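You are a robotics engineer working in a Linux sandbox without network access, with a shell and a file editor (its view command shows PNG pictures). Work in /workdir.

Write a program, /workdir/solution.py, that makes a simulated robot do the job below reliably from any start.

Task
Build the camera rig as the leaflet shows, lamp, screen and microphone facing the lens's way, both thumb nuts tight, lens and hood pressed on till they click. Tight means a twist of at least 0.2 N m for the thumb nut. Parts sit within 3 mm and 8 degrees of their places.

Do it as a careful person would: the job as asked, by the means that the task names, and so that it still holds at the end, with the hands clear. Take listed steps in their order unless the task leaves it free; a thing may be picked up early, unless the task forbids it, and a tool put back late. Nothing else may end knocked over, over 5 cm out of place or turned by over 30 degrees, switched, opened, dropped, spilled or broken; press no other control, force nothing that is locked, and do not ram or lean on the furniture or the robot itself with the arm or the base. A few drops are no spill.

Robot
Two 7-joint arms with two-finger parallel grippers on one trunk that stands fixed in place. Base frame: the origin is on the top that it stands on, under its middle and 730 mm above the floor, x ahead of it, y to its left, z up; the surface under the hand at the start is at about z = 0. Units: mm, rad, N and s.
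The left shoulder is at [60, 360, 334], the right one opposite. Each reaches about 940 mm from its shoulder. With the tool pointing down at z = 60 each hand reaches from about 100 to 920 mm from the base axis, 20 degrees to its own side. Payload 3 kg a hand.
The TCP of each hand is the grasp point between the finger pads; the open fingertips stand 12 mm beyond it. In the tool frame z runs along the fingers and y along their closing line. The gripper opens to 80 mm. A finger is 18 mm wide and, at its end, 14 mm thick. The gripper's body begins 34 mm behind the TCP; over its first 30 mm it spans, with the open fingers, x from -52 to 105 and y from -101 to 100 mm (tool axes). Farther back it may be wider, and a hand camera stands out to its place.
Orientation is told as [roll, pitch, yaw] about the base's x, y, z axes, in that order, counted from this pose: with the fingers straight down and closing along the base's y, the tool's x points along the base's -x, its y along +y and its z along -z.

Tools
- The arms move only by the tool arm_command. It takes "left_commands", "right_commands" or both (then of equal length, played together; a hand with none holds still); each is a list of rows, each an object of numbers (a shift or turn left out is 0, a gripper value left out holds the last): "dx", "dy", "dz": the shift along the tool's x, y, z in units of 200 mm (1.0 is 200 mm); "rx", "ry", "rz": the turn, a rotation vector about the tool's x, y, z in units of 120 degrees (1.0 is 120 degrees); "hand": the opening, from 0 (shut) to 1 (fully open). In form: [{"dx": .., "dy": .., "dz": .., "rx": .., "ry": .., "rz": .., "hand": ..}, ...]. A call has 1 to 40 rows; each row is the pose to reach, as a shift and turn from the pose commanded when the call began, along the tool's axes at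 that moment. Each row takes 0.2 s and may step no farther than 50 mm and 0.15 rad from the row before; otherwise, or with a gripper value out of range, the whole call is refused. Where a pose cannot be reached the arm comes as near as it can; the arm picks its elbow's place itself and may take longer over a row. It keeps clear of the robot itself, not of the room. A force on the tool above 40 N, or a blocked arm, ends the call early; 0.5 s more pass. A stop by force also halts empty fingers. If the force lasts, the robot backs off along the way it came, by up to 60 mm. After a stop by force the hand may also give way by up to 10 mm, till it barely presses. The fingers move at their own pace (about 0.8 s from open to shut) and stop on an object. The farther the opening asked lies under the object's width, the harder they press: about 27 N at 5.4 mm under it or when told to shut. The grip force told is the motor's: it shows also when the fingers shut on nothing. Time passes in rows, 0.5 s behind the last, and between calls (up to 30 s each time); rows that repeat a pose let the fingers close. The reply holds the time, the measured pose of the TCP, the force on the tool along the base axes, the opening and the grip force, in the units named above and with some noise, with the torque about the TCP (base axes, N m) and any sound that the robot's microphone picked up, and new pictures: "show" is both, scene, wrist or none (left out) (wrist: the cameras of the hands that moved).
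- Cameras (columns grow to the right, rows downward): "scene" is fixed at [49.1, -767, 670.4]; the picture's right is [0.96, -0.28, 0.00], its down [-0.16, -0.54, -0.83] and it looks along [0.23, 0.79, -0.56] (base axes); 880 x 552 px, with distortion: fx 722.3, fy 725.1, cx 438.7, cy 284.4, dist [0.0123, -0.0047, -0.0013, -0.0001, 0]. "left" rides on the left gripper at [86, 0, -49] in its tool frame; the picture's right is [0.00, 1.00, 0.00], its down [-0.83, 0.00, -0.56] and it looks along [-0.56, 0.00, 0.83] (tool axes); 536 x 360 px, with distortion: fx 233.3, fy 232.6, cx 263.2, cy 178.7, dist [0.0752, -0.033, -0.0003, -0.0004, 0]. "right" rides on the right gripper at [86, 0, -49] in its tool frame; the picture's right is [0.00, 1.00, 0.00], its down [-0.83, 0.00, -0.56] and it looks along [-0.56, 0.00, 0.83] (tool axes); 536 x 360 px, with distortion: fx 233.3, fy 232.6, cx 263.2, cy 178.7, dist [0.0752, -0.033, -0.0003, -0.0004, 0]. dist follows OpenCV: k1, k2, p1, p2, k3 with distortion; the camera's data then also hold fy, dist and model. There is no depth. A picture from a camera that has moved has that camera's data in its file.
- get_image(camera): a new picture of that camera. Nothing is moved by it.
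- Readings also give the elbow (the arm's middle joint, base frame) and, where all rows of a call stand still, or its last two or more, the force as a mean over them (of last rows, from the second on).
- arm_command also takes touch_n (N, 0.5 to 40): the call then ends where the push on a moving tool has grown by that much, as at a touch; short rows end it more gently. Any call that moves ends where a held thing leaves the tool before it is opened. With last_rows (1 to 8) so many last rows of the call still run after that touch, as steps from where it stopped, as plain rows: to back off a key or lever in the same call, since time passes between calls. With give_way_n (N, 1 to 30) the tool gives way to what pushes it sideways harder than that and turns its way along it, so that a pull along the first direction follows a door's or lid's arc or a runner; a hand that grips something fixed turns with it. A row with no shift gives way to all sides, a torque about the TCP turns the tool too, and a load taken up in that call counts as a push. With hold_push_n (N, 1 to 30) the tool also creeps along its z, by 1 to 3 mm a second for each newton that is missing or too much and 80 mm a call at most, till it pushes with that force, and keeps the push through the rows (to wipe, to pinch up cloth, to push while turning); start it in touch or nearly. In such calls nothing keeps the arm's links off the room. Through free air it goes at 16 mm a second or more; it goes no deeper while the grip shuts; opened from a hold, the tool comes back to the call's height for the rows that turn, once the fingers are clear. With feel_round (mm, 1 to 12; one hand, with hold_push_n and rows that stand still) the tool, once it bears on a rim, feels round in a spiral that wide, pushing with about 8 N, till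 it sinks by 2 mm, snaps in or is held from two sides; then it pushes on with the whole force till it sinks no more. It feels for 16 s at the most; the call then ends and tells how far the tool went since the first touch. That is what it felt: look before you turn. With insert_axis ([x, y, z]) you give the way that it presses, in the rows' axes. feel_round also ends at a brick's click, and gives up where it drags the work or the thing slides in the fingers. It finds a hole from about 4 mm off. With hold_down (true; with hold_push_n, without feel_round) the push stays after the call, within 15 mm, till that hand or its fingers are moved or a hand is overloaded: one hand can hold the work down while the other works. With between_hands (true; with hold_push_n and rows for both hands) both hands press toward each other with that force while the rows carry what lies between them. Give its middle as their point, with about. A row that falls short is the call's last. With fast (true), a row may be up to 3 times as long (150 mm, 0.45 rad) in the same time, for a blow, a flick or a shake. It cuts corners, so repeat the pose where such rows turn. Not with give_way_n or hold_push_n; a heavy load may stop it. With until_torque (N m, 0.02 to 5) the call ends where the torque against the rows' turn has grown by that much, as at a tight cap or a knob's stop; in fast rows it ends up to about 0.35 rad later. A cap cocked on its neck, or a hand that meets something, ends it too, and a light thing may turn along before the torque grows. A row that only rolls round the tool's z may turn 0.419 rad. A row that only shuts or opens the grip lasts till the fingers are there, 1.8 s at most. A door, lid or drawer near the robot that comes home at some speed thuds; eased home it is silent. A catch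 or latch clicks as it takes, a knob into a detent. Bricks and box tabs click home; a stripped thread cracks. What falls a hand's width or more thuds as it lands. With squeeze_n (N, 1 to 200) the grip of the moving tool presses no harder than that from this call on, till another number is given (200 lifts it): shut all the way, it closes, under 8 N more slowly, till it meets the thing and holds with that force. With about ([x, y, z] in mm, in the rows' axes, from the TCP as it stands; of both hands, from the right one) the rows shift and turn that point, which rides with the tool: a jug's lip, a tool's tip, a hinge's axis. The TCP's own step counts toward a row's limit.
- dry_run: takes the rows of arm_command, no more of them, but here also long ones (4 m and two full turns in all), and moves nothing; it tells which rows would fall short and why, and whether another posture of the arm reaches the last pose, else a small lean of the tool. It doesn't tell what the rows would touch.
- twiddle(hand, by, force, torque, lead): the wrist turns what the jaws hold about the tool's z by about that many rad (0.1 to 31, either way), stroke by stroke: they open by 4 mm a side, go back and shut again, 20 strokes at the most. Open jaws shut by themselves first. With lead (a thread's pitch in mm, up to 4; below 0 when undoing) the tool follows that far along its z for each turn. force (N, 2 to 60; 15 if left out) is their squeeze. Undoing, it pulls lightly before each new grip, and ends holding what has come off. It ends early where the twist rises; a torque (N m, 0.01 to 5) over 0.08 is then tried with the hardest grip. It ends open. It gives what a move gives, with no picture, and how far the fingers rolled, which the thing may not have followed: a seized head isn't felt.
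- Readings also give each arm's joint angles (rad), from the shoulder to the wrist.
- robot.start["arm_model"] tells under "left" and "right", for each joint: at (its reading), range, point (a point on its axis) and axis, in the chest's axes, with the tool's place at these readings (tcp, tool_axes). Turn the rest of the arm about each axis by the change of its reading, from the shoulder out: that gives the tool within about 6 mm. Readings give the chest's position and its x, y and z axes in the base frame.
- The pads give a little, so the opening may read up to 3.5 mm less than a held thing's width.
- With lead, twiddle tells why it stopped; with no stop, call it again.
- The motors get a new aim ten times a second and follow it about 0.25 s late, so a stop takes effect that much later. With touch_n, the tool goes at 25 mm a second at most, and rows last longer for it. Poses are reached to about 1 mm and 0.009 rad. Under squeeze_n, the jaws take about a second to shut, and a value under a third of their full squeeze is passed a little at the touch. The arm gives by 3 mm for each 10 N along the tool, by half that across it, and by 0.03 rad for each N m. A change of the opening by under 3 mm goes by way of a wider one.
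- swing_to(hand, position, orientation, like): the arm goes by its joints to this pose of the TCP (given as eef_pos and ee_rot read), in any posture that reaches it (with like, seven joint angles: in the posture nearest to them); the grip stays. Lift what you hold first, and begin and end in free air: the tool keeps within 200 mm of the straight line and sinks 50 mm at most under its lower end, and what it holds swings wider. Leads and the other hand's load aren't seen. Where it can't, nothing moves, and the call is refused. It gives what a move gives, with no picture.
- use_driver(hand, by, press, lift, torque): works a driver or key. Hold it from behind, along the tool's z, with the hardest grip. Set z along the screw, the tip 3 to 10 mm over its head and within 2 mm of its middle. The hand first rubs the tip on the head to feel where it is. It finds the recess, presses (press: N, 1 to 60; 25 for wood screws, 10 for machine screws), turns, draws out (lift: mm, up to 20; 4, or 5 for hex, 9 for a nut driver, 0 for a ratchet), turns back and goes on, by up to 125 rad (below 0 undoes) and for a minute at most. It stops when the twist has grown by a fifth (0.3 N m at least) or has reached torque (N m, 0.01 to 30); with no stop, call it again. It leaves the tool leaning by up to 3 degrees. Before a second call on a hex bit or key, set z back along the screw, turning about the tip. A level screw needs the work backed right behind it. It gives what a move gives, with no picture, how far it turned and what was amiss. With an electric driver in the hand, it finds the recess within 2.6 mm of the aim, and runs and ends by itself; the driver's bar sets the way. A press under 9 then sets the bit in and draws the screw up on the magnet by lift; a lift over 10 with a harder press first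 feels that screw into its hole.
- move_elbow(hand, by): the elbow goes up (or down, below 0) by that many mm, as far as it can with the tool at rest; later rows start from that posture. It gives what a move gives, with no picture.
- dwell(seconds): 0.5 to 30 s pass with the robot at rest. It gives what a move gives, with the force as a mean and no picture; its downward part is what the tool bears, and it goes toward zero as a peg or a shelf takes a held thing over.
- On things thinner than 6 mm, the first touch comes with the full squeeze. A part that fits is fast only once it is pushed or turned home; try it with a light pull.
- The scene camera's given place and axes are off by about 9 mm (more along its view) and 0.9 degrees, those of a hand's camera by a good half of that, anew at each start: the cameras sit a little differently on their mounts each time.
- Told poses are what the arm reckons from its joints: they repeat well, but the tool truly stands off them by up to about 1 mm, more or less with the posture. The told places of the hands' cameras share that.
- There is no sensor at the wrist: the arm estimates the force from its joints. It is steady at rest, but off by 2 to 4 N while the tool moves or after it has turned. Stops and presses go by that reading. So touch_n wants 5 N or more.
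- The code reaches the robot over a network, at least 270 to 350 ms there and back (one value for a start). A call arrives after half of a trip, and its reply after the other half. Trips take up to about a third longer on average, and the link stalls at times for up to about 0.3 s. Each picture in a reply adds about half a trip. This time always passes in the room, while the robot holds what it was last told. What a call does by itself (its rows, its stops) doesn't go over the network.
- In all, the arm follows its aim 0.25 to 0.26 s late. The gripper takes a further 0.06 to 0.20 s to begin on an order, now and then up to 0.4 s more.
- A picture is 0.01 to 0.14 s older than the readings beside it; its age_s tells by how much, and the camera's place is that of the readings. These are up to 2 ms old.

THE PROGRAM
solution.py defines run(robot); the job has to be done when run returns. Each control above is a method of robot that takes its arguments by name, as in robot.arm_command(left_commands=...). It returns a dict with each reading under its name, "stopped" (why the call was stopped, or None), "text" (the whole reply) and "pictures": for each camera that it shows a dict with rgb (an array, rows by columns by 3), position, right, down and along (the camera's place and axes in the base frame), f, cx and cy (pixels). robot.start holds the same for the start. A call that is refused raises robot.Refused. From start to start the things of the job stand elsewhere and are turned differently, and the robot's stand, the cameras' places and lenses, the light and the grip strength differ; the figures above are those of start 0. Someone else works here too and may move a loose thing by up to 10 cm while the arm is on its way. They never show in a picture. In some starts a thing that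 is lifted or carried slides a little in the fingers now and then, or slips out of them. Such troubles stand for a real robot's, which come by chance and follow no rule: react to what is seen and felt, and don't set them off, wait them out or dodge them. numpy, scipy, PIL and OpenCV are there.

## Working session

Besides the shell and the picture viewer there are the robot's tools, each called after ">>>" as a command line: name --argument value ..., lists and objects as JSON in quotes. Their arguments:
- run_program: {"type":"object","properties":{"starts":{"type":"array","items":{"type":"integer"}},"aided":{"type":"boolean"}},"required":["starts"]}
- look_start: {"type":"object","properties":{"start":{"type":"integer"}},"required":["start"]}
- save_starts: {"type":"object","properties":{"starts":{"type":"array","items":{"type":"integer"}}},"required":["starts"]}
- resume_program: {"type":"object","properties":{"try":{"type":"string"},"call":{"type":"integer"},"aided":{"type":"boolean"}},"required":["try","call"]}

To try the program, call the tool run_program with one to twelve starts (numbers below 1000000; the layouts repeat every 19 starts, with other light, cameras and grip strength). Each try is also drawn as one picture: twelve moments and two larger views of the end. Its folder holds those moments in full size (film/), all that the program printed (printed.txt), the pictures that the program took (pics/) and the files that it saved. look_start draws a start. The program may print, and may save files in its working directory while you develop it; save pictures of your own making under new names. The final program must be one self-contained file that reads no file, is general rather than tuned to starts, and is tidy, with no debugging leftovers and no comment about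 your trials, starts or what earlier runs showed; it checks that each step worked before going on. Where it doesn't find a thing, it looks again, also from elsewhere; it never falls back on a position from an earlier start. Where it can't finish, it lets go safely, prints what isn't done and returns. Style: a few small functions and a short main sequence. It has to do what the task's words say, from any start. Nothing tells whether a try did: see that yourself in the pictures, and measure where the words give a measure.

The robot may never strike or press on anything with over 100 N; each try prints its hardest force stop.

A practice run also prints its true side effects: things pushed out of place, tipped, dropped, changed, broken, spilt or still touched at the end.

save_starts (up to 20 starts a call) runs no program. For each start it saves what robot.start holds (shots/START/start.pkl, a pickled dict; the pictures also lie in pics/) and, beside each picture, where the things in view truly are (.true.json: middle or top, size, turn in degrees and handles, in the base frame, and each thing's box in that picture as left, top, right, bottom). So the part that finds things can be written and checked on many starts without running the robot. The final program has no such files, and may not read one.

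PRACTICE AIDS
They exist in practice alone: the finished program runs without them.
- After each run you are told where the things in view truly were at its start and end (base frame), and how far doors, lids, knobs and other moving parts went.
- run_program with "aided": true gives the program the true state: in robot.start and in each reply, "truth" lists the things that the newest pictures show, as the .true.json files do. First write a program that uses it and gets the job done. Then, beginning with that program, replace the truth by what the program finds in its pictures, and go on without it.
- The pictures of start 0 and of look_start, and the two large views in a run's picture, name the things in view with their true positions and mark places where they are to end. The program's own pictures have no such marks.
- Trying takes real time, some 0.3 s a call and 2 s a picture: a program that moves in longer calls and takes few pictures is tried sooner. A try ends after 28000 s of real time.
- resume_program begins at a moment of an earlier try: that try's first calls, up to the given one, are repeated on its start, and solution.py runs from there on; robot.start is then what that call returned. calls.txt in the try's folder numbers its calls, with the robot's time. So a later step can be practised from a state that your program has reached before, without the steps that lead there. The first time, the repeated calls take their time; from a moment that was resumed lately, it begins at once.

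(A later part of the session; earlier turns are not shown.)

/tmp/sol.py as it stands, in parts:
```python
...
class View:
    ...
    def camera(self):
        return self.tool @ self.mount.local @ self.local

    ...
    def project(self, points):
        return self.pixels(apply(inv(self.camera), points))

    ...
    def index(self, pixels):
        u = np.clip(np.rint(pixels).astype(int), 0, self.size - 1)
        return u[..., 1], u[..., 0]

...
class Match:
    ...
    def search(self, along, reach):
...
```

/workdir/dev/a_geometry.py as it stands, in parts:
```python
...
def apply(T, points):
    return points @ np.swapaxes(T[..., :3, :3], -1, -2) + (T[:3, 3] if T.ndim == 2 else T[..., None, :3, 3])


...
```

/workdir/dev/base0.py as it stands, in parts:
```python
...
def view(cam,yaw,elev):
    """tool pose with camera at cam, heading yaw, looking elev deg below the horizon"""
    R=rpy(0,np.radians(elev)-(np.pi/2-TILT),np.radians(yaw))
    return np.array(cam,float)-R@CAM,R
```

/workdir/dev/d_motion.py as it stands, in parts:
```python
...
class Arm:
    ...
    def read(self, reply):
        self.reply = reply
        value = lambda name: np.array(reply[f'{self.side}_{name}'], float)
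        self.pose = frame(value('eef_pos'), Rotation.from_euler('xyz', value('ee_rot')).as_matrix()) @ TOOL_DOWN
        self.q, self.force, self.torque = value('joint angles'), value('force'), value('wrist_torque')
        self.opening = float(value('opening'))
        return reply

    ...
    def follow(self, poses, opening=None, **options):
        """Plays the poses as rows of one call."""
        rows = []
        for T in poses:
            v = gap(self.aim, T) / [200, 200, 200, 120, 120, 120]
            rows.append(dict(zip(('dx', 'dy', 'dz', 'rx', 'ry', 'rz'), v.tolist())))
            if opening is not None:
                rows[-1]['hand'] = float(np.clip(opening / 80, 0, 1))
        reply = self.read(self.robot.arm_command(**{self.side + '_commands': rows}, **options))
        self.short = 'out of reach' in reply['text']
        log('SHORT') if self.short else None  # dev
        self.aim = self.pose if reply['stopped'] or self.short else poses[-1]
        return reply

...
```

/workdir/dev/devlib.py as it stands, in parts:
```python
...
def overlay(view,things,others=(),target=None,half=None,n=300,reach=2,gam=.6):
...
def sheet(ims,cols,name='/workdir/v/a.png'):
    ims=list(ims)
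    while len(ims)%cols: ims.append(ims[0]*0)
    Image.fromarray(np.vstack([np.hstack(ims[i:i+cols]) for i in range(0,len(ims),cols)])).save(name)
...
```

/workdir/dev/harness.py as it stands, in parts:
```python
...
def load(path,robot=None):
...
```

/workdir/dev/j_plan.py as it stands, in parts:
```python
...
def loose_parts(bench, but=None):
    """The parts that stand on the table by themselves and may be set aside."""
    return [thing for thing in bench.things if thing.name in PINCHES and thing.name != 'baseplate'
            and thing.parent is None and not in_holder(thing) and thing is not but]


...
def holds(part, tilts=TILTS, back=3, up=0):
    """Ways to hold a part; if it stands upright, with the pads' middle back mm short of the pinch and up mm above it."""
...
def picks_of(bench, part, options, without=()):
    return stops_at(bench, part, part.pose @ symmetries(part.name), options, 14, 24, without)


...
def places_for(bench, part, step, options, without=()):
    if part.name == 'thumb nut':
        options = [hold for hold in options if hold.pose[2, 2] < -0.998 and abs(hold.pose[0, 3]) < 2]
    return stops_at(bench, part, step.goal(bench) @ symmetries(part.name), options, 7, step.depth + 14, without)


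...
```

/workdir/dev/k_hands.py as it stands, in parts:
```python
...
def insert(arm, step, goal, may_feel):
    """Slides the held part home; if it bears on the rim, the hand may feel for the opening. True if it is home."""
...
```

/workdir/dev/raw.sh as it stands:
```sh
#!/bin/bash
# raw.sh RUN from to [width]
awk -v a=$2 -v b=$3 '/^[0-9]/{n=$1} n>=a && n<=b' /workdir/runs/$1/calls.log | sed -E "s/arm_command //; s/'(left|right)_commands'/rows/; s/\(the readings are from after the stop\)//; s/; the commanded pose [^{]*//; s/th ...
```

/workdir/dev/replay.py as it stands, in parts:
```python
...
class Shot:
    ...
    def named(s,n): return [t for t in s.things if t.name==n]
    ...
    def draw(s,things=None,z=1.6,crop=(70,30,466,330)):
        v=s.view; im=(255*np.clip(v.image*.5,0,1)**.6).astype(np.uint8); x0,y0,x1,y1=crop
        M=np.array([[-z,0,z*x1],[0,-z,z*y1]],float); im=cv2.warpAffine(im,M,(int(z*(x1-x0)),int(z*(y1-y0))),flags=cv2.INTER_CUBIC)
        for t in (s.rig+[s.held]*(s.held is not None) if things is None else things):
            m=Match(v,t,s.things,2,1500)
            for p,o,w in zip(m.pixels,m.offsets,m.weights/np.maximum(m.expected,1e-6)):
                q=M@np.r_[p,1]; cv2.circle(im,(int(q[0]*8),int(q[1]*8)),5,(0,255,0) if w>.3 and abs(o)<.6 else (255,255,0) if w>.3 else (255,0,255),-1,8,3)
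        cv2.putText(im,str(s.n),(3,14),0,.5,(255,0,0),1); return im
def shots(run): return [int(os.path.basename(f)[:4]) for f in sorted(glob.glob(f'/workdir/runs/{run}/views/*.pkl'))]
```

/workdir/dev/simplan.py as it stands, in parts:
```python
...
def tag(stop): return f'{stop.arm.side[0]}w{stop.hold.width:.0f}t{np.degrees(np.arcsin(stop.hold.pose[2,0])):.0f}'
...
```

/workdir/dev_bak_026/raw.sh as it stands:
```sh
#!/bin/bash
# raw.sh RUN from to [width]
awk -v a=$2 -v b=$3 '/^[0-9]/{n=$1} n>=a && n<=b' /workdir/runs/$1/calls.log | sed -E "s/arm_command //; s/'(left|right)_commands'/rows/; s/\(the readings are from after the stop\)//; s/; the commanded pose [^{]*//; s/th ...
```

```bash
cd /workdir; sed -n '264,296p;1033,1105p' runs/026_start28/calls.log | sed -e "s/arm_command//; s/_commands'//; s/stopped in row/SR/; s/the commanded pose.*//; s/'hand': //; s/'position': \[[^]]*\]//" | cut -c1-200
```

```text
      # ##### askew battery
      # ===== pick battery left w18 tilt -0 cost 1.1
196 t407  {'left: 1} -> [340.3 -59.  186.6] F[-0.9  1.5 -2.1] M[ 0.06 -0.44 -0.12] o34.3 g0.2  
197 t410 swing_to {'left', } -> [640.7 152.3 470.4] F[-1.2  1.  -0.8] M[-0.34 -0.41  0.13] o34.3 g0.1  
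198 t413 swing_to {'left', } -> [638.1 361.2  90.4] F[-2.   0.5 -2. ] M[ 0.07 -0.42  0.02] o34.3 g0.0  
199 t414 swing_to {'left', } -> [662.6 274.1  74.3] F[-1.3  1.1 -1.6] M[-0.07 -0.2   0.03] o34.3 g0.1  
200 t416  {'left: 3} -> [672.5 195.2  66.2] F[-0.9  0.8 -2. ] M[-0.13 -0.24  0.03] o34.3 g0.1  
201 get_image {'camera': 'left'}
      # close-up battery [0.65, 0.59, 0.58] [-0.26  1.26 -6.13]
      # !!!!! the battery has moved
202 t418  {'left: 5} -> [662.5 274.   74.1] F[-1.7 -0.5 -2.1] M[ 0.03 -0.43  0.1 ] o34.3 g0.1  
      # ##### askew battery
      # ===== pick battery left w18 tilt -0 cost 1.6
203 t420  {'left: 1} -> [662.6 273.9  74. ] F[-2.5 -0.1 -1.9] M[ 0.12 -0.51  0.05] o34.3 g0.1  
204 t422 swing_to {'left', } -> [672.5 339.5  80.2] F[-2.6 -1.2 -1.8] M[ 0.16 -0.61 -0.03] o34.3 g0.1  
205 t423  {'left: 5} -> [674.  195.5  66.5] F[-2.   0.7 -2.7] M[ 0.03 -0.3   0.  ] o34.3 g0.1  
206 get_image {'camera': 'left'}
      # close-up battery [0.69, 0.62, 0.59] [-1.11  0.27 -3.98]
207 t426  {'left: 5, 'touch_n': 9} -> [674.2 192.   43.2] F[-1.5 -0.9 -0.5] M[ 0.14 -0.2   0.09] o34.3 g0.1  
208 t427  {'left: 1} -> [674.5 192.2  43.7] F[-0.6 -1.   0.6] M[ 0.17 -0.26  0.18] o18.3 g36.1  
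      # opening 18.30 18
209 t430  {'left: 11} -> [672.1 385.9  77. ] F[-1.7 -1.  -1.2] M[ 0.11 -0.35 -0.08] o17.6 g36.1  
210 t432 swing_to {'left', } -> [613.7 260.4  67.9] F[-0.2 -0.9 -2.2] M[ 0.33  0.05 -0.05] o3.5 g0.1  
      # !!!!! the battery is not where it was
211 t434  {'left: 2} -> [613.6 260.1  67.4] F[-1.1 -1.  -2.3] M[ 0.33 -0.19 -0.05] o0.0 g26.7 SR 1 (left hand): the held thing left the tool; 
212 t436 swing_to {'left', } -> [606.7 341.3 164.4] F[-2.3 -1.5 -3.6] M[ 0.45 -0.49 -0.17] o0.0 g26.0  
213 get_image {'camera': 'left'}
214 t439 swing_to {'left', } -> [519.9 276.7 157.4] F[ 0.7  0.5 -0.8] M[0.22 0.04 0.04] o0.0 g26.4  
215 get_image {'camera': 'left'}
216 t444 swing_to {'left', } -> [562.5 152.  210.4] F[ 1.3 -0.3 -0.3] M[-0.12  0.08 -0.15] o0.0 g26.8  
217 get_image {'camera': 'left'}
      # finds 0.65@[638. 276.] 0.74@[646. 286.] 0.58@[641. 284.] 1.24@[649. 281.]
      # look again battery 1.20 [630.26 271.51   9.  ] [-1. -0.  0.]
      # ===== pick windscreen left w29.2 tilt 12 cost 0.6
716 t1583  {'left: 1} -> [330.1 430.1 480. ] F[0.7 0.6 0.4] M[-0.41  0.13  0.12] o42.9 g0.0  
717 t1587 swing_to {'right', } -> [ 329.7 -430.1  480.4] F[-6.1 -2.3 -4. ] M[ 0.24 -0.88  0.13] o10.1 g0.2  
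718 t1589 swing_to {'left', } -> [511.  158.9 379.8] F[-0.1  1.9 -1. ] M[-0.32  0.2   0.21] o42.9 g0.0  
719 t1591 swing_to {'left', } -> [ 322.7 -214.8  146.1] F[-0.4  1.4 -1.1] M[-0.12 -0.08  0.06] o42.9 g0.1  
720 t1593 swing_to {'left', } -> [ 322.7 -215.4   77. ] F[-1.4  0.7 -0.9] M[-0.08 -0.05  0.25] o42.9 g0.1  
721 t1594  {'left: 1} -> [ 322.7 -215.2   76.9] F[-0.8  0.7 -0.9] M[-0.14 -0.06  0.21] o42.9 g0.2  
722 get_image {'camera': 'left'}
      # close-up windscreen [0.82] [ 0.29 -1.08  0.  ]
723 t1598  {'left: 12, 'touch_n': 9} -> [ 334.5 -213.    22.5] F[-2.3 -0.5 -0.1] M[ 0.09 -0.17 -0.12] o42.9 g0.0  
724 t1600  {'left: 1} -> [ 334.3 -213.2   22.1] F[-0.9 -0.9  0.3] M[ 0.26 -0.16 -0.15] o29.6 g36.6  
      # opening 29.60 29.20
725 t1602  {'left: 6} -> [ 334.3 -212.6  110.3] F[-0.1 -0.1 -1.2] M[-0.06  0.03 -0.25] o29.6 g36.5  
726 t1604 swing_to {'left', } -> [ 334.5 -212.7  250.5] F[-1.1 -0.2 -0.1] M[ 0.14 -0.22 -0.08] o29.6 g36.0  
727 t1606 swing_to {'left', } -> [ 338.9 -104.9  246.9] F[ 0.1 -1.5 -1.1] M[ 0.17 -0.27 -0.07] o29.6 g35.6  
728 t1608 swing_to {'left', } -> [318.5 -44.9 273.9] F[-1.1 -0.5 -0.4] M[-0.32 -0.3   0.01] o29.6 g36.4  
729 t1609 swing_to {'left', } -> [322.5 -15.2 331.8] F[-1.7 -1.5  0.3] M[-0.32 -0.02  0.06] o29.6 g35.8  
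730 t1611 swing_to {'left', } -> [365.6  30.5 405.8] F[-1.4 -0.4  2.1] M[-0.22 -0.13  0.23] o29.6 g35.7  
731 t1613 swing_to {'left', } -> [365.7  30.1 196.4] F[-0.7 -0.3  2.9] M[0.   0.04 0.42] o29.6 g35.7  
732 get_image {'camera': 'left'}
      # grip 1 [0.72, 0.68, 0.58, 0.57] [-0.27  0.5  -0.32]
      # rig [0.69 0.4  0.87 0.   0.64 0.   0.   0.83 0.38 0.77 0.03 0.   0.09 0.22 0.57 0.58 0.   0.49] base [-1.2  0.6 -0.1 -0.  -0.   0.2] mount [-0.2 -0.2 -0.1  0.  -0.1  0.1] [-0.2  0.  -0.   0.  
733 t1616  {'left: 2} -> [365.6  30.2 160.1] F[-0.9 -0.7  1.9] M[-0.25  0.    0.61] o29.6 g36.6  
734 t1618  {'left: 3, 'touch_n': 9} -> [362.6  18.9 160.2] F[0.1 0.3 0.3] M[ 0.04  0.2  -0.25] o29.6 g36.0  
735 get_image {'camera': 'left'}
      # rig [0.69 0.37 0.79 0.07 0.58 0.   0.   0.77 0.3  0.71 0.51 0.58 0.14 0.   0.43 0.59 0.   0.43] base [ 0.3  0.7 -0.  -0.  -0.1 -0.2] mount [-0.2 -0.1 -0.1  0.  -0.1  0.1] [-0.1  0.  -0.   0.  
      # off [-0.2  0.1  0.8 -0.4 -0.4 -0.1]
736 t1620  {'left: 1, 'touch_n': 9} -> [362.9  18.1 160.3] F[ 0.1  0.2 -0.3] M[ 0.03 -0.03  0.03] o29.6 g35.7  
737 t1623  {'left: 9, 'touch_n': 6} -> [363.4   9.3 160.2] F[ 1.3  0.3 -0.5] M[ 0.02  0.03 -0.28] o29.6 g35.6  
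      # push 25 [ 0.2 -0.1 25.1 -0.1 -0.  -0.2]  
738 t1625  {'left: 8, 'touch_n': 8} -> [363.7  -3.9 160.8] F[-1.7  0.2  0.9] M[ 0.16 -0.16  0.28] o29.6 g35.2 SR 7 (left hand): the force on the tool changed by as much as was asked; 
      # push 3 [ 0.  -0.7 11.9 -0.2 -0.  -0.1] TOUCH 
739 t1628  {'left: 21, 'touch_n': 12} -> [364.5 -11.8 161.3] F[ 0.4  0.4 -0.7] M[-0.34  0.05 -0.04] o29.6 g35.7 SR 11 (left hand): the force on the tool changed by as much as was asked; 
      # push -9 [ 0.3 -1.4  4.  -0.1 -0.  -0.2] TOUCH thud
740 t1630  {'left: 1} -> [363.4 -11.8 160.5] F[-0.8  0.1 -0.8] M[-0.22  0.03  0.08] o36.7 g0.0  
741 t1631  {'left: 4} -> [375.4  43.5 154.7] F[-0.1 -0.5  0.2] M[-0.15 -0.23 -0.19] o36.7 g0.1  
742 get_image {'camera': 'left'}
      # rig [0.67 0.43 0.86 0.76 0.71 0.   0.72 0.83 0.32 0.11 0.52 0.59 0.22 0.56 0.61 0.25 0.27 0.51] base [ 0.1 -0.6 -0.  -0.  -0.   0. ] mount [-0. -0.  0.  0. -0.  0.]
      # seated windscreen 0.28 0.12 0.14 [-1.1  0.6  0.2 -0.1 -0.  -0. ]
743 t1634 swing_to {'left', } -> [375.2  42.8 224.7] F[ 1.1 -0.8 -0.2] M[-0.13  0.08 -0.33] o36.7 g0.2  
744 t1636 swing_to {'left', } -> [305.1  47.7 184. ] F[-1.3 -0.7 -2.2] M[-0.08 -0.03 -0.08] o36.7 g0.1  
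745 t1639 swing_to {'left', } -> [375.3  -2.  252. ] F[-0.3 -0.8 -3. ] M[ 0.36 -0.01 -0.55] o36.7 g0.0  
746 get_image {'camera': 'left'}
747 t1642 swing_to {'left', } -> [347.8   3.4 249.6] F[ 2.   0.7 -1.1] M[ 0.03  0.1  -0.51] o36.7 g0.1  
748 get_image {'camera': 'left'}
749 t1645 swing_to {'left', } -> [387.4 -45.8 245.9] F[ 1.6  0.  -2.3] M[ 0.45  0.44 -0.62] o36.7 g0.1  
750 get_image {'camera': 'left'}
751 t1649 swing_to {'left', } -> [347.  -25.3 250.8] F[2.9 1.4 0.3] M[-0.02  0.17 -0.47] o36.7 g0.0  
752 get_image {'camera': 'left'}
      # rig [0.75 0.43 0.86 0.75 0.66 0.83 0.75 0.83 0.47 0.25 0.62 0.78 0.15 0.51 0.78 0.21 0.18 0.84] base [ 0.   0.3  0.1 -0.1 -0.   0.1] mount [-0.3 -0.5  0.2 -0.1 -0.  -0. ]
      # seated windscreen 0.21 0.08 0.06 [ 0.1  0.9  1.3 -0.1  0.   0. ]
753 t1661 swing_to {'left', } -> [374.3  -1.8 251.6] F[ 0.4 -0.6 -1.7] M[ 0.29 -0.13 -0.4 ] o36.7 g0.1  
754 get_image {'camera': 'left'}
755 t1665 swing_to {'left', } -> [347.2   3.4 249.8] F[ 2.1  2.3 -0.5] M[-0.16  0.06 -0.27] o36.7 g0.0  
756 get_image {'camera': 'left'}
757 t1668 swing_to {'left', } -> [386.3 -45.3 245.7] F[ 1.6  0.4 -2.2] M[ 0.38  0.3  -0.67] o36.7 g0.1  
758 get_image {'camera': 'left'}
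759 t1672 swing_to {'left', } -> [346.1 -24.9 251.2] F[ 4.   0.3 -0.2] M[ 0.05  0.33 -0.44] o36.7 g0.0  
760 get_image {'camera': 'left'}
      # !!!!! the windscreen is not where it was
761 t1674 swing_to {'left', } -> [346.8 -24.5 321.6] F[ 3.5  2.7 -0.6] M[-0.3   0.16 -0.63] o36.7 g0.1  
762 t1679 swing_to {'left', } -> [410.   47.1 162.3] F[-0.6  1.2 -2.6] M[ 0.11 -0.11 -0.32] o36.7 g0.1  
763 get_image {'camera': 'left'}
764 t1683 swing_to {'left', } -> [305.   55.8 155.5] F[ 2.   0.8 -2.1] M[ 0.08  0.3  -0.43] o36.7 g0.0  
765 get_image {'camera': 'left'}
766 t1685 swing_to {'left', } -> [306.   56.  226.1] F[ 0.9  1.6 -1.8] M[-0.12 -0.02 -0.57] o36.7 g0.1  
767 t1688 swing_to {'left', } -> [378.1 -34.8 238.5] F[ 2.2  0.6 -1.4] M[ 0.35  0.16 -0.48] o36.7 g0.0  
768 get_image {'camera': 'left'}
769 t1690 swing_to {'left', } -> [378.3 -34.9 308.8] F[ 3.1  0.3 -2.5] M[ 0.41  0.26 -0.74] o36.7 g0.2  
770 t1693 swing_to {'left', } -> [290.9 -49.2 162.9] F[ 2.9  1.6 -0.4] M[ 0.01  0.35 -0.41] o36.7 g0.1  
771 get_image {'camera': 'left'}
      # finds 0.60@[493.  13.] 0.94@[493.   9.] 0.56@[488.  12.]
      # look again windscreen 0.90 [476.84  -2.05  14.72] [-0.  1.  0.]
```

```bash
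cd /workdir; for n in 341 342 343 344 345 346 347 348; do awk -v n=$n '$0=="--- "n{f=1;next} /^--- /{f=0} f' runs/026_start31/texts.log | grep -i "left_joint\|reach\|left_ee_rot" | cut -c1-330 | tr '\n' ' '; echo; done; python3 -c "
import pickle;d=pickle.load(open('shots/12/start.pkl','rb'));print(d['arm_model']['left']['range'])"
cat > /tmp/s28.py <<'E'
import sys; sys.path.insert(0,'/workdir/dev')
from replay import *
ims=[Shot('026_start28',n).draw([] if n>735 else None,z=1.2) for n in (732,735,742,746,752,763)]
sheet(ims,3)
E
python3 /tmp/s28.py
```

```text
left_ee_rot: [0.005, 0.005, 2.032] left_joint angles: [-0.098, 0.305, 0.916, 2.431, -0.452, 0.564, -3.068] 
left_ee_rot: [0.005, 0.005, 2.032] left_joint angles: [-0.098, 0.305, 0.916, 2.431, -0.452, 0.564, -3.068] 
left_ee_rot: [0.004, 0.005, 1.831] left_joint angles: [-0.136, 0.323, 0.953, 2.428, -0.487, 0.572, -3.245] 
left_ee_rot: [0.004, 0.005, 1.828] left_joint angles: [-0.136, 0.325, 0.953, 2.428, -0.487, 0.572, -3.246] 
left_ee_rot: [0.0, 0.007, 0.916] left_joint angles: [-0.595, 1.379, 1.524, 2.332, -1.459, 1.398, -3.644] left hand out of reach, approached as far as the arm can: row 5 (row 5: joint 7 at its end (1 is at the shoulder); short by 0.0 mm and 0.087 rad) 
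left_ee_rot: [-0.002, 0.007, 0.915] left_joint angles: [-0.597, 1.374, 1.522, 2.332, -1.457, 1.395, -3.648] 
left_ee_rot: [0.0, 0.007, 0.915] left_joint angles: [-0.597, 1.374, 1.522, 2.334, -1.457, 1.393, -3.648] 
left_ee_rot: [-0.007, 0.002, 0.913] left_joint angles: [-0.6, 1.634, 1.593, 2.334, -1.606, 1.627, -3.639] left hand out of reach, approached as far as the arm can: row 1 (row 1: joint 7 at its end (1 is at the shoulder); short by 1.0 mm and 0.192 rad) 
[[-2.86234, 2.86234], [-1.72788, 1.72788], [-2.86234, 2.86234], [0.10472, 3.03687], [-2.86234, 2.86234], [-0.57596, 3.12414], [-3.64774, 2.07694]]
```

View /workdir/v/a.png

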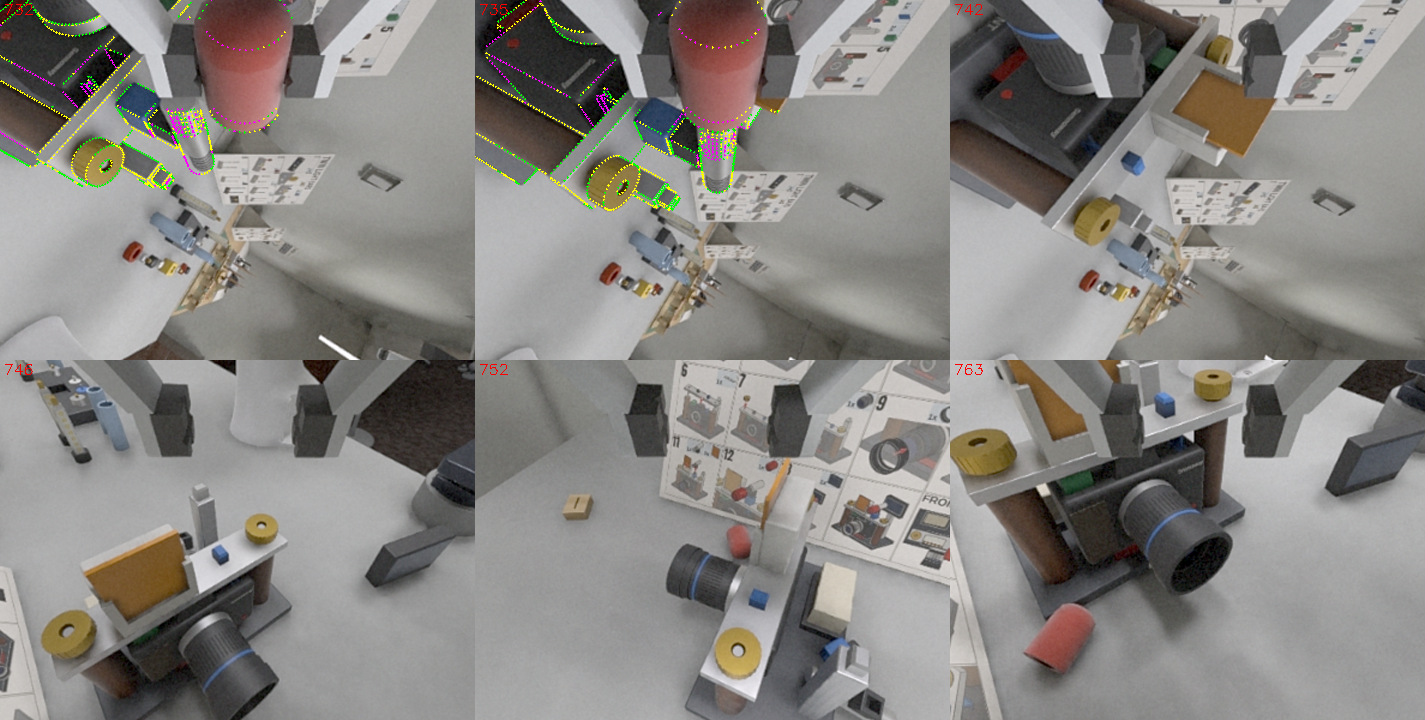

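```bash
cd /workdir; for d in runs/02[056]_*; do n=$(grep -n "pick windscreen" $d/calls.log | tail -1 | cut -d: -f1); [ -z "$n" ] && continue; echo "== $d"; tail -n +$n $d/calls.log | awk 'NR>1 && /=====/{exit} 1' | grep "# off\|# push\|# felt\|seated\|!!!\|# grip\|=====" | cut -c8-100 | tr '\n' '|'; echo; done; for d in runs/02[56]_*; do echo $d $(grep "seated micro\|seated shock" $d/calls.log | cut -c15-); done; dev/raw.sh 026_start28 736 739 | grep -v "#"
```

```text
== runs/025_start23
 ===== pick windscreen left w29.2 tilt 36 cost 0.6| grip 1 [0.57, 0.51, 0.44, 0.43] [-0.1   0.05 -0.16]| grip 2 [0.67, 0.62, 0.56, 0.56] [ 0.46 -0.26 -0.18]| off [-0.6 -1.1 -1.6  1.  -0.4 -0.1]| off [ 0.8 -0.1  0.1 -0.4  0.4 -0. ]| push 25 [ 0.3  0.3 24.6 -0.   0.  -0. ]  | push 3 [-0.  -0.1  3.2 -0.   0.  -0. ]  | push -9 [ 0.3 -1.4 -3.4 -0.   0.5 -0.1] TOUCH | seated windscreen 0.94 0.47 0.43 [-0.1 -0.5 -0.5  0.1 -0.  -0. ]|
== runs/025_start25
 ===== pick windscreen left w29.2 tilt -12 cost 0.5| grip 1 [0.62, 0.5, 0.46, 0.53] [ 0.12  0.24 -0.17]| grip 2 [0.79, 0.74, 0.67, 0.66] [ 0.03  0.34 -0.18]| off [ 0.5 -0.3 -0.1  0.7  1.2 -0.1]| push 25 [-0.8 -0.4 25.5 -0.1 -0.   0.1]  | push 3 [-0.1  0.1  2.5 -0.1 -0.   0.1]  | push -9 [-0.9 -0.7 -2.2  0.1 -0.1  0.1] TOUCH | seated windscreen 0.47 0.25 0.19 [ 0.3 -0.3 -0.2 -0.1 -0.  -0. ]|
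== runs/025_start27
 ===== pick windscreen left w29.2 tilt -12 cost 0.7| grip 1 [0.69, 0.67, 0.62, 0.6] [0.21 0.08 0.05]| off [-0.7 -0.1  0.2  0.2 -0.1  0.1]| push 25 [ 0.   0.  25.   0.2 -0.1  0.1]  | push 3 [ 0.2 -0.   2.5  0.2 -0.1  0.1]  | push -9 [-1.1  0.  -5.1  0.5 -0.3  0.2]  | seated windscreen 0.60 0.31 0.20 [ 0.1 -0.2 -0.2 -0.  -0.1  0. ]|
== runs/025_start38
 ===== pick windscreen left w29.2 tilt -12 cost 0.7| grip 1 [0.73, 0.69, 0.64, 0.62] [ 0.63  0.52 -0.07]| off [-0.4  0.1  0.1  0.5  0.7  0. ]| push 25 [ 0.3  0.4 25.2 -0.1 -0.   0. ]  | push 3 [0.4 0.4 3.  0.  0.  0.1]  | push -9 [-0.3 -1.  -3.5  0.1 -0.4 -0.1] TOUCH | seated windscreen 0.57 0.27 0.08 [ 0.3 -0.4 -0.  -0.  -0.   0. ]|
== runs/025_start43
 ===== pick windscreen left w29.2 tilt -12 cost 0.7| grip 1 [0.69, 0.54, 0.46, 0.45] [0.57 0.33 0.13]| off [-0.1 -0.3  0.2  0.4  0.6  0.1]| push 25 [ 0.6 -0.1 25.7 -0.1 -0.1  0. ]  | push 3 [ 0.6 -0.5  1.8 -0.1 -0.1  0. ]  | push -9 [-0.1 -0.8 -4.7  0.2 -0.4  0.1]  | seated windscreen 0.63 0.35 0.16 [ 0.2 -0.4 -0.2 -0.  -0.1  0. ]|
== runs/026_start27
 ===== pick windscreen left w29.2 tilt -12 cost 0.7| grip 1 [0.7, 0.63, 0.56, 0.57] [0.36 0.17 0.01]| off [0.3 0.6 0.7 0.3 0.1 0.1]| push 25 [ 0.2 -0.3 24.4  0.2  0.1  0.1]  | push 3 [-0.3 -0.3  3.1  0.3  0.1  0.1]  | push -9 [-1.3 -0.1 -2.4  0.5 -0.2  0. ] TOUCH | seated windscreen 0.59 0.34 0.21 [ 0.1 -0.3  0.   0.   0.1  0. ]|
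== runs/026_start28
 ===== pick windscreen left w29.2 tilt 12 cost 0.6| grip 1 [0.72, 0.68, 0.58, 0.57] [-0.27  0.5  -0.32]| off [-0.2  0.1  0.8 -0.4 -0.4 -0.1]| push 25 [ 0.2 -0.1 25.1 -0.1 -0.  -0.2]  | push 3 [ 0.  -0.7 11.9 -0.2 -0.  -0.1] TOUCH | push -9 [ 0.3 -1.4  4.  -0.1 -0.  -0.2] TOUCH thud| seated windscreen 0.28 0.12 0.14 [-1.1  0.6  0.2 -0.1 -0.  -0. ]| seated windscreen 0.21 0.08 0.06 [ 0.1  0.9  1.3 -0.1  0.   0. ]| !!!!! the windscreen is not where it was|
== runs/026_start31
 ===== pick windscreen right w29.2 tilt 48 cost 3.6| grip 1 [0.72, 0.68, 0.68, 0.68] [ 0.18  0.03 -0.02]| off [-0.1 -0.5 -0.   0.8  0.2  0. ]| push 25 [ 0.3 -0.3 25.8  0.1 -0.2 -0. ]  | push 3 [ 0.3 -0.3 23.1  0.1 -0.2 -0. ] TOUCH | push -9 [ 0.9  0.6 -3.4  0.2  0.4 -0.1]  | seated windscreen 0.83 0.36 0.34 [-0.1 -0.4 -0.   0.1 -0.   0. ]|
== runs/026_start4
 ===== pick windscreen left w29.2 tilt -0 cost 0.5|
runs/025_start23 shock mount 1.06 0.80 0.60 [ 0.1 0.2 -0.1 -0.1 -0.1 -0.1] microphone 0.92 0.70 0.60 [-0. 1.3 0. -0.3 -0. -0.4]
runs/025_start25 shock mount 0.95 0.60 0.35 [-0.3 0.1 -0.5 -0. 0.2 -0.2] microphone 1.00 0.65 0.57 [ 0. 0.6 -0.7 0.2 0. -0.2]
runs/025_start26 shock mount 0.95 0.62 0.34 [ 0.2 -0. -0.3 0.1 0.1 0.4] microphone 0.38 0.30 0.28 [ 0.7 0.5 -0.2 -0. 0.1 1.1] microphone 0.33 0.29 0.28 [ 0.5 -0.1 -0.7 -0.5 0. 1.2]
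runs/025_start27 shock mount 0.77 0.50 0.30 [-0.2 -0.2 -0.3 -0.1 -0.1 -0.3] microphone 1.04 0.77 0.62 [-0.1 1.5 -0.4 0. -0. 0. ]
runs/025_start31 shock mount 0.88 0.52 0.33 [-0.2 0.1 -0.6 -0. 0.2 0.1] microphone 0.90 0.72 0.60 [ 0.3 1.1 -0.2 -0.4 0. 0.8]
runs/025_start38 shock mount 1.07 0.80 0.58 [-0.1 -0.2 -0.3 0.1 0. -0.2] microphone 0.87 0.65 0.48 [ 0.1 -0. -0.2 0.1 0. -0.3]
runs/025_start43 shock mount 0.86 0.55 0.52 [-0.1 -0.3 -0.4 0.1 0.2 0. ] microphone 0.90 0.73 0.57 [ 0.1 0.7 -0.3 0.1 0. -0.4]
runs/025_start47
runs/026_start1
runs/026_start27 shock mount 0.76 0.55 0.32 [ 0.1 -0. -0.2 -0.1 0. 0.1] microphone 1.05 0.78 0.60 [ 0.1 0.1 -0.3 0.2 0. 0.3]
runs/026_start28 shock mount 0.74 0.35 0.32 [-0.1 -0.1 -0.7 0. 0.1 0.2] microphone 0.53 0.44 0.40 [-0. 2. -0.3 -0.2 -0. -0.8]
runs/026_start3
runs/026_start31 shock mount 0.86 0.41 0.36 [-0.2 0.2 -0.4 -0. 0.1 0.3] microphone 0.91 0.69 0.57 [-0.1 0.3 -0.3 -0.1 -0. 0. ]
runs/026_start34
runs/026_start4
runs/026_start6
736 t1620 {rows: 1, touch_n: 9} -> [362.9 18.1 160.3] F[0.1 0.2 -0.3] M[0.03 -0.03 0.03] o29.6 g35.7 
737 t1623 {rows: 9, touch_n: 6} -> [363.4 9.3 160.2] F[1.3 0.3 -0.5] M[0.02 0.03 -0.28] o29.6 g35.6 
738 t1625 {rows: 8, touch_n: 8} -> [363.7 -3.9 160.8] F[-1.7 0.2 0.9] M[0.16 -0.16 0.28] o29.6 g35.2 row 7 : TOUCH{stopped in row 7 (left hand): "the force on the tool ch
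739 t1628 {rows: 21, touch_n: 12} -> [364.5 -11.8 161.3] F[0.4 0.4 -0.7] M[-0.34 0.05 -0.04] o29.6 g35.7 row 11 : TOUCH{heard: thud, stopped in row 11 (left hand): "the f
```

```bash
cd /workdir; sed -n '950,990p' runs/026_start28/calls.log | grep "#\|get_image" | cut -c1-110; cat > /tmp/s28.py <<'E'
import sys; sys.path.insert(0,'/workdir/dev')
from replay import *
run='026_start28'; ims=[]
for n in [n for n in shots(run) if 660<n<690][:9]+[735]:
    s=Shot(run,n); t=s.named('microphone')[0]
    if s.view.mask[s.view.index(s.view.project(t.centre))] or t is s.held or 1:
        im=overlay(s.view,[],s.things,target=t.centre,half=55,n=300)
        c=s.view.project(t.centre); d=np.linalg.norm(s.view.camera[:3,3]-t.centre); sc=150/(55/d*233*1.1)
        p=(150-sc*(s.view.project(apply(t.pose,np.array([0,-43,25.5])))-c)).astype(int); cv2.circle(im,tuple(map(int,p)),5,(255,0,0),-1)
        cv2.putText(im,str(n),(3,14),0,.5,(255,0,0),1); ims.append(im)
sheet(ims,5)
E
python3 /tmp/s28.py
```

```text
      # ===== pick microphone left w19 tilt 24 cost 0.9
665 get_image {'camera': 'left'}
      # close-up microphone [0.66, 0.5, 0.49] [-0.9   0.74 -0.07]
      # opening 14.80 19
674 get_image {'camera': 'left'}
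      # grip 1 [0.52, 0.5, 0.49, 0.52] [ -9.24 -10.15 -10.7 ]
676 get_image {'camera': 'right'}
      # grip 2 [0.66, 0.6, 0.54, 0.54] [-0.47  0.53 -0.44]
      # rig [0.73 0.11 0.81 0.61 0.72 0.84 0.74 0.82 0.45 0.67 0.52 0.12 0.5  0.91 0.9  0.41] base [-0.2  0.2 
680 get_image {'camera': 'left'}
      # rig [0.8  0.   0.69 0.   0.2  0.6  0.72 0.84 0.62 0.   0.42 0.   0.   0.91 0.88 0.29] base [ 0.2 -0.  
      # off [-0.1 -0.2 -0.4  0.1  0.1 -0.1]
      # push 7 [ 0.1 -0.3  7.   0.   0.1 -0.1]  
      # push 3 [ 0.  -0.3  3.3  0.   0.1 -0.1]  
      # push -9 [-0.3  0.9 -2.5  0.   0.1 -0.1] TOUCH 
687 get_image {'camera': 'left'}
      # rig [0.73 0.   0.85 0.   0.   0.72 0.78 0.81 0.75 0.   0.81 0.   0.   0.91 0.32 0.9 ] base [-0.1  0.1 
      # seated microphone 0.53 0.44 0.40 [-0.   2.  -0.3 -0.2 -0.  -0.8]
      # rig [0.73 0.   0.85 0.   0.   0.72 0.78 0.81 0.75 0.   0.81 0.   0.   0.91 0.32 0.9 ] base [-0.  -0.  
```

View /workdir/v/a.png

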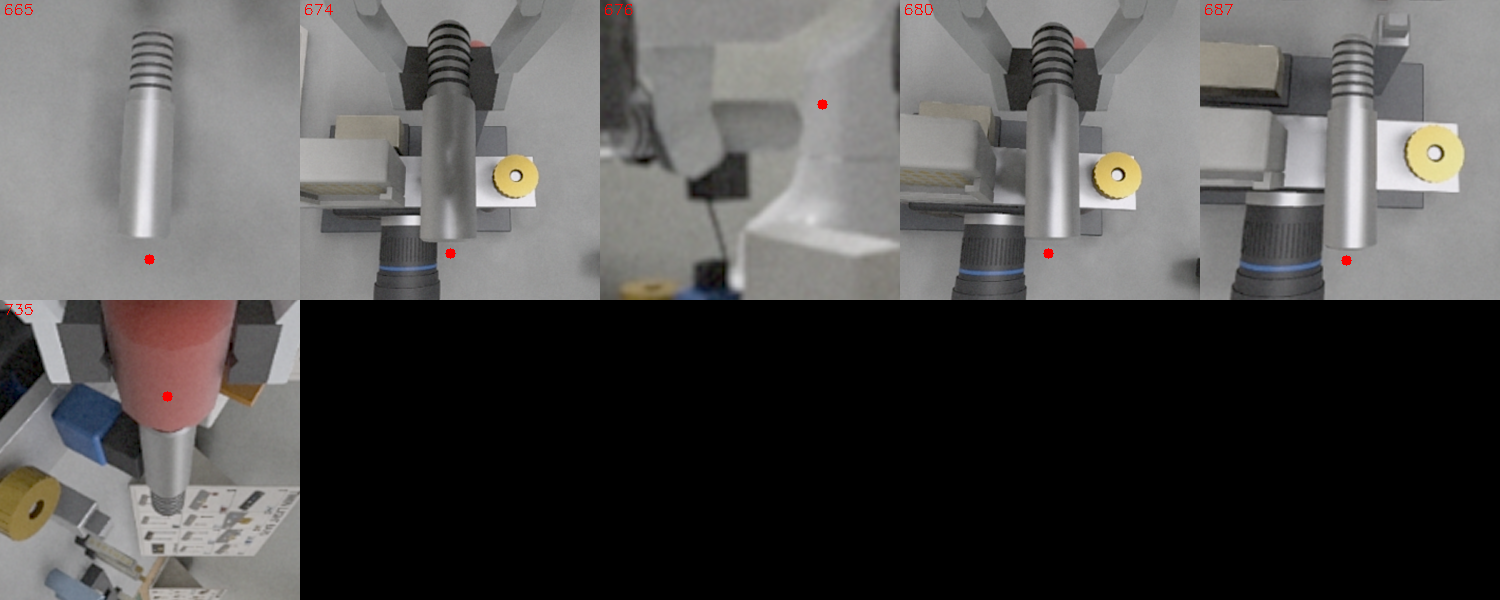

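```bash
cd /workdir; grep -n "arm.roll(np" dev_bak_023/k_hands.py dev_bak_025b/k_hands.py dev/k_hands.py; cat > /tmp/q7.py <<'E'
import re,sys,json,pickle,numpy as np
for run in sys.argv[1:]:
    t=open(f'/workdir/runs/{run}/texts.log').read(); L=open(f'/workdir/runs/{run}/calls.log').read().splitlines()
    ns=[(int(l.split()[0]),'left' if 'left_c' in l else 'right') for l in L if 'until_torque' in l]
    def q(n,side):
        m=re.search(rf'--- {n}\n(.*?)(?=\n--- |\Z)',t,re.S); return json.loads(re.search(side+r'_joint angles: (.*)',m.group(1)).group(1))[6]
    print(run,' '.join(f'{side[0]}{n}:{q(n-4,side):.1f}>{q(n-3,side):.1f}>{q(n-1,side):.1f}>{q(n,side):.1f}' for n,side in ns[:16]))
for s in (0,1,8,9,12):
    d=pickle.load(open(f'/workdir/shots/{s}/start.pkl','rb'))
    print(s,[(k,np.round(np.dot(m['axis'][6],m['tool_axes'][2]),2),m['range'][6]) for k,m in d['arm_model'].items() if k in('left','right')])
E
python3 /tmp/q7.py 026_start31 026_start27 026_start28 025_start23
```

```text
dev_bak_023/k_hands.py:218:    arm.roll(np.clip(arm.q[6] - 0.6, -3, 3), 0.4)
dev_bak_025b/k_hands.py:243:    arm.roll(np.clip(-1.4 - arm.q[6], -3, 0), 0.4)
dev/k_hands.py:245:    arm.roll(np.clip(-1.4 - arm.q[6], -3, 0), 0.4)
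026_start31 r296:0.3>-1.3>-1.1>0.9 r301:0.9>-1.2>-1.0>1.2 r306:1.2>-1.2>-1.0>0.1 r311:0.1>-1.3>-1.1>-0.8 r316:-0.8>-1.4>-1.2>-0.9 l345:-3.1>-3.1>-3.2>-3.6 l350:-3.6>-3.6>-3.6>-3.6 l355:-3.6>-3.6>-3.6>-3.6 l360:-3.6>-3.6>-3.6>-3.6 l365:-3.6>-3.6>-3.6>-3.6 l370:-3.6>-3.6>-3.6>-3.6 l375:-3.6>-3.6>-3.6>-3.6 l380:-3.6>-3.6>-3.6>-3.6 l385:-3.6>-3.6>-3.6>-3.6 l390:-3.6>-3.6>-3.6>-3.6 l395:-3.6>-3.6>-3.6>-3.6
026_start27 r329:1.6>-1.2>-1.0>1.3 r334:1.3>-1.3>-1.1>1.2 r339:1.2>-1.3>-1.1>-0.1 r344:-0.1>-1.3>-1.1>0.5 r349:0.5>-1.3>-1.1>1.0 r398:0.7>-1.4>-1.2>0.4 r403:0.4>-1.4>-1.2>1.2 r408:1.2>-1.4>-1.2>0.3 r413:0.3>-1.4>-1.2>-0.8 r418:-0.8>-1.4>-1.2>0.4
026_start28 l376:-2.6>-2.6>-2.7>-3.6 l381:-3.7>-3.7>-3.6>-3.6 l386:-3.6>-3.6>-3.6>-3.6 l391:-3.6>-3.6>-3.6>-3.6 l396:-3.6>-3.6>-3.6>-3.6 l401:-3.6>-3.6>-3.6>-3.6 l406:-3.6>-3.6>-3.6>-3.6 l411:-3.6>-3.6>-3.6>-3.6 l416:-3.6>-3.6>-3.6>-3.6 l421:-3.6>-3.6>-3.6>-3.6 l426:-3.6>-3.6>-3.6>-3.6 l431:-3.6>-3.6>-3.6>-3.6 l436:-3.6>-3.6>-3.6>-3.6 l441:-3.6>-3.6>-3.6>-3.6 l446:-3.6>-3.6>-3.6>-3.6 l451:-3.6>-3.6>-3.6>-3.6
025_start23 l495:-1.3>0.5>0.3>-2.0 l500:-2.0>0.5>0.3>-2.0 l505:-2.0>0.5>0.3>-0.4 l510:-0.4>0.6>0.4>0.1 l515:0.1>0.6>0.4>-0.2 l545:-1.0>0.5>0.3>-1.9 l550:-1.9>0.4>0.2>-2.0 l555:-2.0>0.4>0.2>-1.1 l560:-1.1>0.5>0.3>-0.1 l565:-0.1>0.5>0.4>0.3
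0 [('left', np.float64(-1.0), [-3.64774, 2.07694]), ('right', np.float64(1.0), [-3.64774, 2.07694])]
1 [('left', np.float64(-1.0), [-3.64774, 2.07694]), ('right', np.float64(1.0), [-3.64774, 2.07694])]
8 [('left', np.float64(-1.0), [-3.64774, 2.07694]), ('right', np.float64(1.0), [-3.64774, 2.07694])]
9 [('left', np.float64(-1.0), [-3.64774, 2.07694]), ('right', np.float64(1.0), [-3.64774, 2.07694])]
12 [('left', np.float64(-1.0), [-3.64774, 2.07694]), ('right', np.float64(1.0), [-3.64774, 2.07694])]
```

```bash
cd /workdir; for s in 1 4 6 3; do echo "== $s"; grep "#####\|=====\|!!!!!\|>>>>>\|look again\|# finds\|put down\|left the tool" runs/026_start$s/calls.log | sed -E 's/^([0-9]+) .*(-> \[[^]]*\]).*left the tool.*/\1 SLIP \2/' | cut -c1-125; done
```

```text
== 1
      # ===== pick memory card right w2.2 tilt -0 cost 0.5
      # >>>>> FAILED memory card 
      # ===== pick battery right w30 tilt 12 cost 0.3
      # >>>>> let fall battery [180.11 160.29  43.58]
      # finds 0.63@[172. 161.] 0.75@[179. 171.] 0.63@[172. 161.] 1.36@[174. 172.]
      # look again battery 1.32 [170.35 151.15   9.  ] [-1.  0.  0.]
      # ##### turn over battery 3 0 9 56 False
      # ##### set aside battery 56
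      # ===== pick battery right w42.00000000000001 tilt 0 cost 1.7
      # !!!!! the left arm finds no way to its side
      # ##### turn over battery 3 0 9 56 False
      # ##### set aside battery 56
      # ===== pick battery right w42.00000000000001 tilt 0 cost 1.7
      # put down [-1.6  0.2  0.5  0.  -0.   0.1]
      # ##### turn over battery 3 0 9 57 True
      # ===== pick battery right w30.0 tilt -48 cost 3.2
      # put down [-0.1 -0.5  0.6 -0.1 -0.1 -0.1]
      # >>>>> stands battery
      # ===== pick side grip right w27.8 tilt 12 cost 0.4
      # >>>>> FAILED side grip 
      # ===== pick thumb nut left w27 tilt -0 cost 0.7
      # >>>>> let fall thumb nut [617.93 320.46  52.04]
      # finds 0.44@[625. 303.] 0.88@[623. 303.] 0.44@[624. 303.]
      # look again thumb nut 0.84 [620.7  309.94  13.5 ] [-0.  1. -0.]
      # ##### turn over thumb nut 1 0 3 14 False
      # ##### set aside thumb nut 14
      # >>>>> FAILED thumb nut there is no room for the thumb nut
== 4
      # ===== pick monitor right w20 tilt 12 cost 0.4
59 SLIP -> [245.1  44.9 125.1]
      # !!!!! the right arm does not get through
      # finds 0.47@[40.  8.] 0.62@[267. 100.] 0.47@[39.  8.] 0.92@[267. 100.] 0.40@[43. -3.] 0.39@[44.  5.]
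      # look again monitor 0.88 [275.44  69.97  10.05] [-0. -1.  0.]
      # ===== pick monitor right w62.00000000000001 tilt 0 cost 1.6
      # >>>>> let fall monitor [219.68 119.98  45.96]
      # finds 0.49@[44.  1.] 0.67@[220. 123.] 0.44@[25. -3.] 0.96@[220. 123.] 0.43@[ 48. -11.] 0.42@[ 43. -11.]
      # look again monitor 0.92 [211.49  92.79  10.05] [ 0. -1. -0.]
      # ##### turn over monitor 3 5 16 281 True
      # ===== pick monitor right w61.999999999999986 tilt -0 cost 1.8
      # put down [-0.6 -0.1 -0.3 -0.2 -0.1  0.1]
      # ##### turn over monitor 5 0 13 379 True
      # ===== pick monitor left w20.080381944444447 tilt -48 cost 1.4
      # put down [ 0.4  0.1  0.7 -0.2 -0.2 -0.1]
      # >>>>> stands monitor
      # ===== pick windscreen left w29.2 tilt -0 cost 0.5
      # >>>>> let fall windscreen [319.47 160.25  56.4 ]
      # finds 0.99@[328. 159.] 0.71@[329. 161.] 0.87@[328. 159.]
      # look again windscreen 0.99 [328.41 159.37   0.  ] [0. 0. 1.]
      # >>>>> stands windscreen
      # ##### askew shock mount
      # ===== pick shock mount left w24 tilt -0 cost 0.7
      # put down [ 0.3  0.   0.5 -0.1 -0.   0.1]
== 6
      # ===== pick lens right w48 tilt -0 cost 0.5
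      # >>>>> FAILED lens 
      # ===== pick power bank left w32 tilt -0 cost 0.5
75 SLIP -> [670.4 423.7 259.3]
      # !!!!! the left arm does not get through
      # finds 0.60@[549. 223.] 0.53@[677. 246.] 0.45@[562. 230.] 0.68@[566. 214.]
      # look again power bank 0.64 [555.8  196.83  30.2 ] [-1.  0.  0.]
      # finds 0.60@[ 70. 521.] 0.63@[ 661. -417.] 0.50@[ 651. -412.] 0.55@[ 82. 521.]
      # look again power bank 0.60 [ 70.3  521.21  -0.  ] [-0.  0.  1.]
      # finds 0.55@[ 543. -418.] 0.60@[ 540. -420.] 0.42@[ 403. -375.] 0.49@[ 411. -428.]
      # look again power bank 0.56 [ 542.1  -400.24   16.  ] [ 0.  1. -0.]
      # >>>>> FAILED power bank the power bank is nowhere to be seen
      # ===== pick release plate right w32 tilt 24 cost 0.7
      # >>>>> FAILED release plate 
      # ===== pick camera right w53 tilt -0 cost 0.4
      # >>>>> let fall camera [436.84 279.88  64.88]
      # finds 1.13@[454. 273.] 0.58@[468. 278.] 0.75@[452. 270.] 0.49@[461. 268.] 0.53@[453. 287.] 0.52@[453. 287.]
      # look again camera 1.13 [457.97 272.61   0.  ] [-0. -0.  1.]
      # >>>>> stands camera
== 3
      # ===== pick filter right w3 tilt 24 cost 0.5
      # >>>>> FAILED filter 
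      # ===== pick microphone left w19 tilt 12 cost 0.7
      # !!!!! the filter is not where it was
```

```bash
cd /workdir; dev/raw.sh 026_start34 124 136 150; grep -A14 -- "^--- 12[6-9]$\|^--- 13[0-4]$" runs/026_start34/texts.log | grep -i "reach" | cut -c1-260; cat > /tmp/c34.py <<'E'
import sys; sys.path.insert(0,'/workdir/dev')
from simplan import *
b=load('/workdir/runs/026_start34/ck_0231_3.pkl'); step=STEPS[3]; part=b.named('memory card')[0]; o=holds(part); L=loose_parts(b)
print('picks',sorted({tag(s) for s in picks_of(b,part,o,L)})); print('places',sorted({tag(s) for s in places_for(b,part,step,o,L)}))
print('picks',sorted({tag(s) for s in picks_of(b,part,o)})); print('places',sorted({tag(s) for s in places_for(b,part,step,o)}))
E
python3 /tmp/c34.py
```

```text
124 t334 {rows: 1} -> [213.9 168.2 169.6] F[-0.4 0.8 -1.4] M[0.12 -0.3 0.43] o32.0 g0.0 
125 get_image {camera: right}
 # rig [0.84] base [0. 0.6 0.1 -0. 0. -0.1] mount [-0. -0.1 0.2 -0. -0. -0. ]
126 t338 {rows: 12, touch_n: 9} -> [220.9 176.7 114.6] F[0. -0.9 -0.7] M[-0.05 -0.12 -0.14] o32.0 g0.0 
127 t339 {rows: 1} -> [221.2 176.4 114.8] F[1.6 -2.1 -0.5] M[-0.02 -0.3 -0.24] o17.9 g23.2 
128 t344 {rows: 18} -> [210.2 139.2 116.7] F[3.6 -0.2 -8.6] M[-0.28 -0.12 -0.33] o17.9 g23.2 
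129 t345 {rows: 1} -> [210.2 139.2 116.7] F[2.2 -6. -0.8] M[-0.22 0.26 -0.29] o17.9 g22.6 
130 t346 {rows: 1} -> [210.3 139.4 117. ] F[0.6 -0.7 -0.3] M[-0.17 0.21 0.03] o42.0 g0.0 
131 t348 {rows: 4} -> [204.4 127.7 169.3] F[-0.3 0.3 -0.1] M[-0.34 -0.07 -0.17] o42.0 g0.0 
132 get_image {camera: right}
133 t356 swing_to {hand: right, position: [208.01, 117.35, 203.07]} -> [208.4 117.7 203.2] F[1.9 0.9 -5.6] M[-0.2 -0.16 -0.09] o42.0 g0.1 
134 t358 swing_to {hand: right, position: [226.12, 158.44, 196.97]} -> [226.2 158.5 196.8] F[0.9 1.5 -4.5] M[-0.01 -0.25 -0.22] o42.0 g0.0 
135 get_image {camera: right}
136 t362 swing_to {hand: right, position: [252.4, 94.4, 192.05]} -> [252.5 94.3 191.7] F[1. 0.8 -1.9] M[-0.11 0.2 -0.12] o42.0 g0.0 
picks ['lw2t-0', 'lw2t-12', 'lw2t-24', 'lw2t-36', 'lw2t12', 'lw2t24', 'lw2t36']
places ['rw2t-0', 'rw2t-12', 'rw2t-24', 'rw2t-36', 'rw2t12', 'rw2t24', 'rw2t36']
picks ['lw2t-0', 'lw2t-12', 'lw2t-24', 'lw2t-36', 'lw2t12', 'lw2t24', 'lw2t36']
places ['rw2t-0', 'rw2t-12', 'rw2t-24', 'rw2t-36', 'rw2t12', 'rw2t24', 'rw2t36']
```

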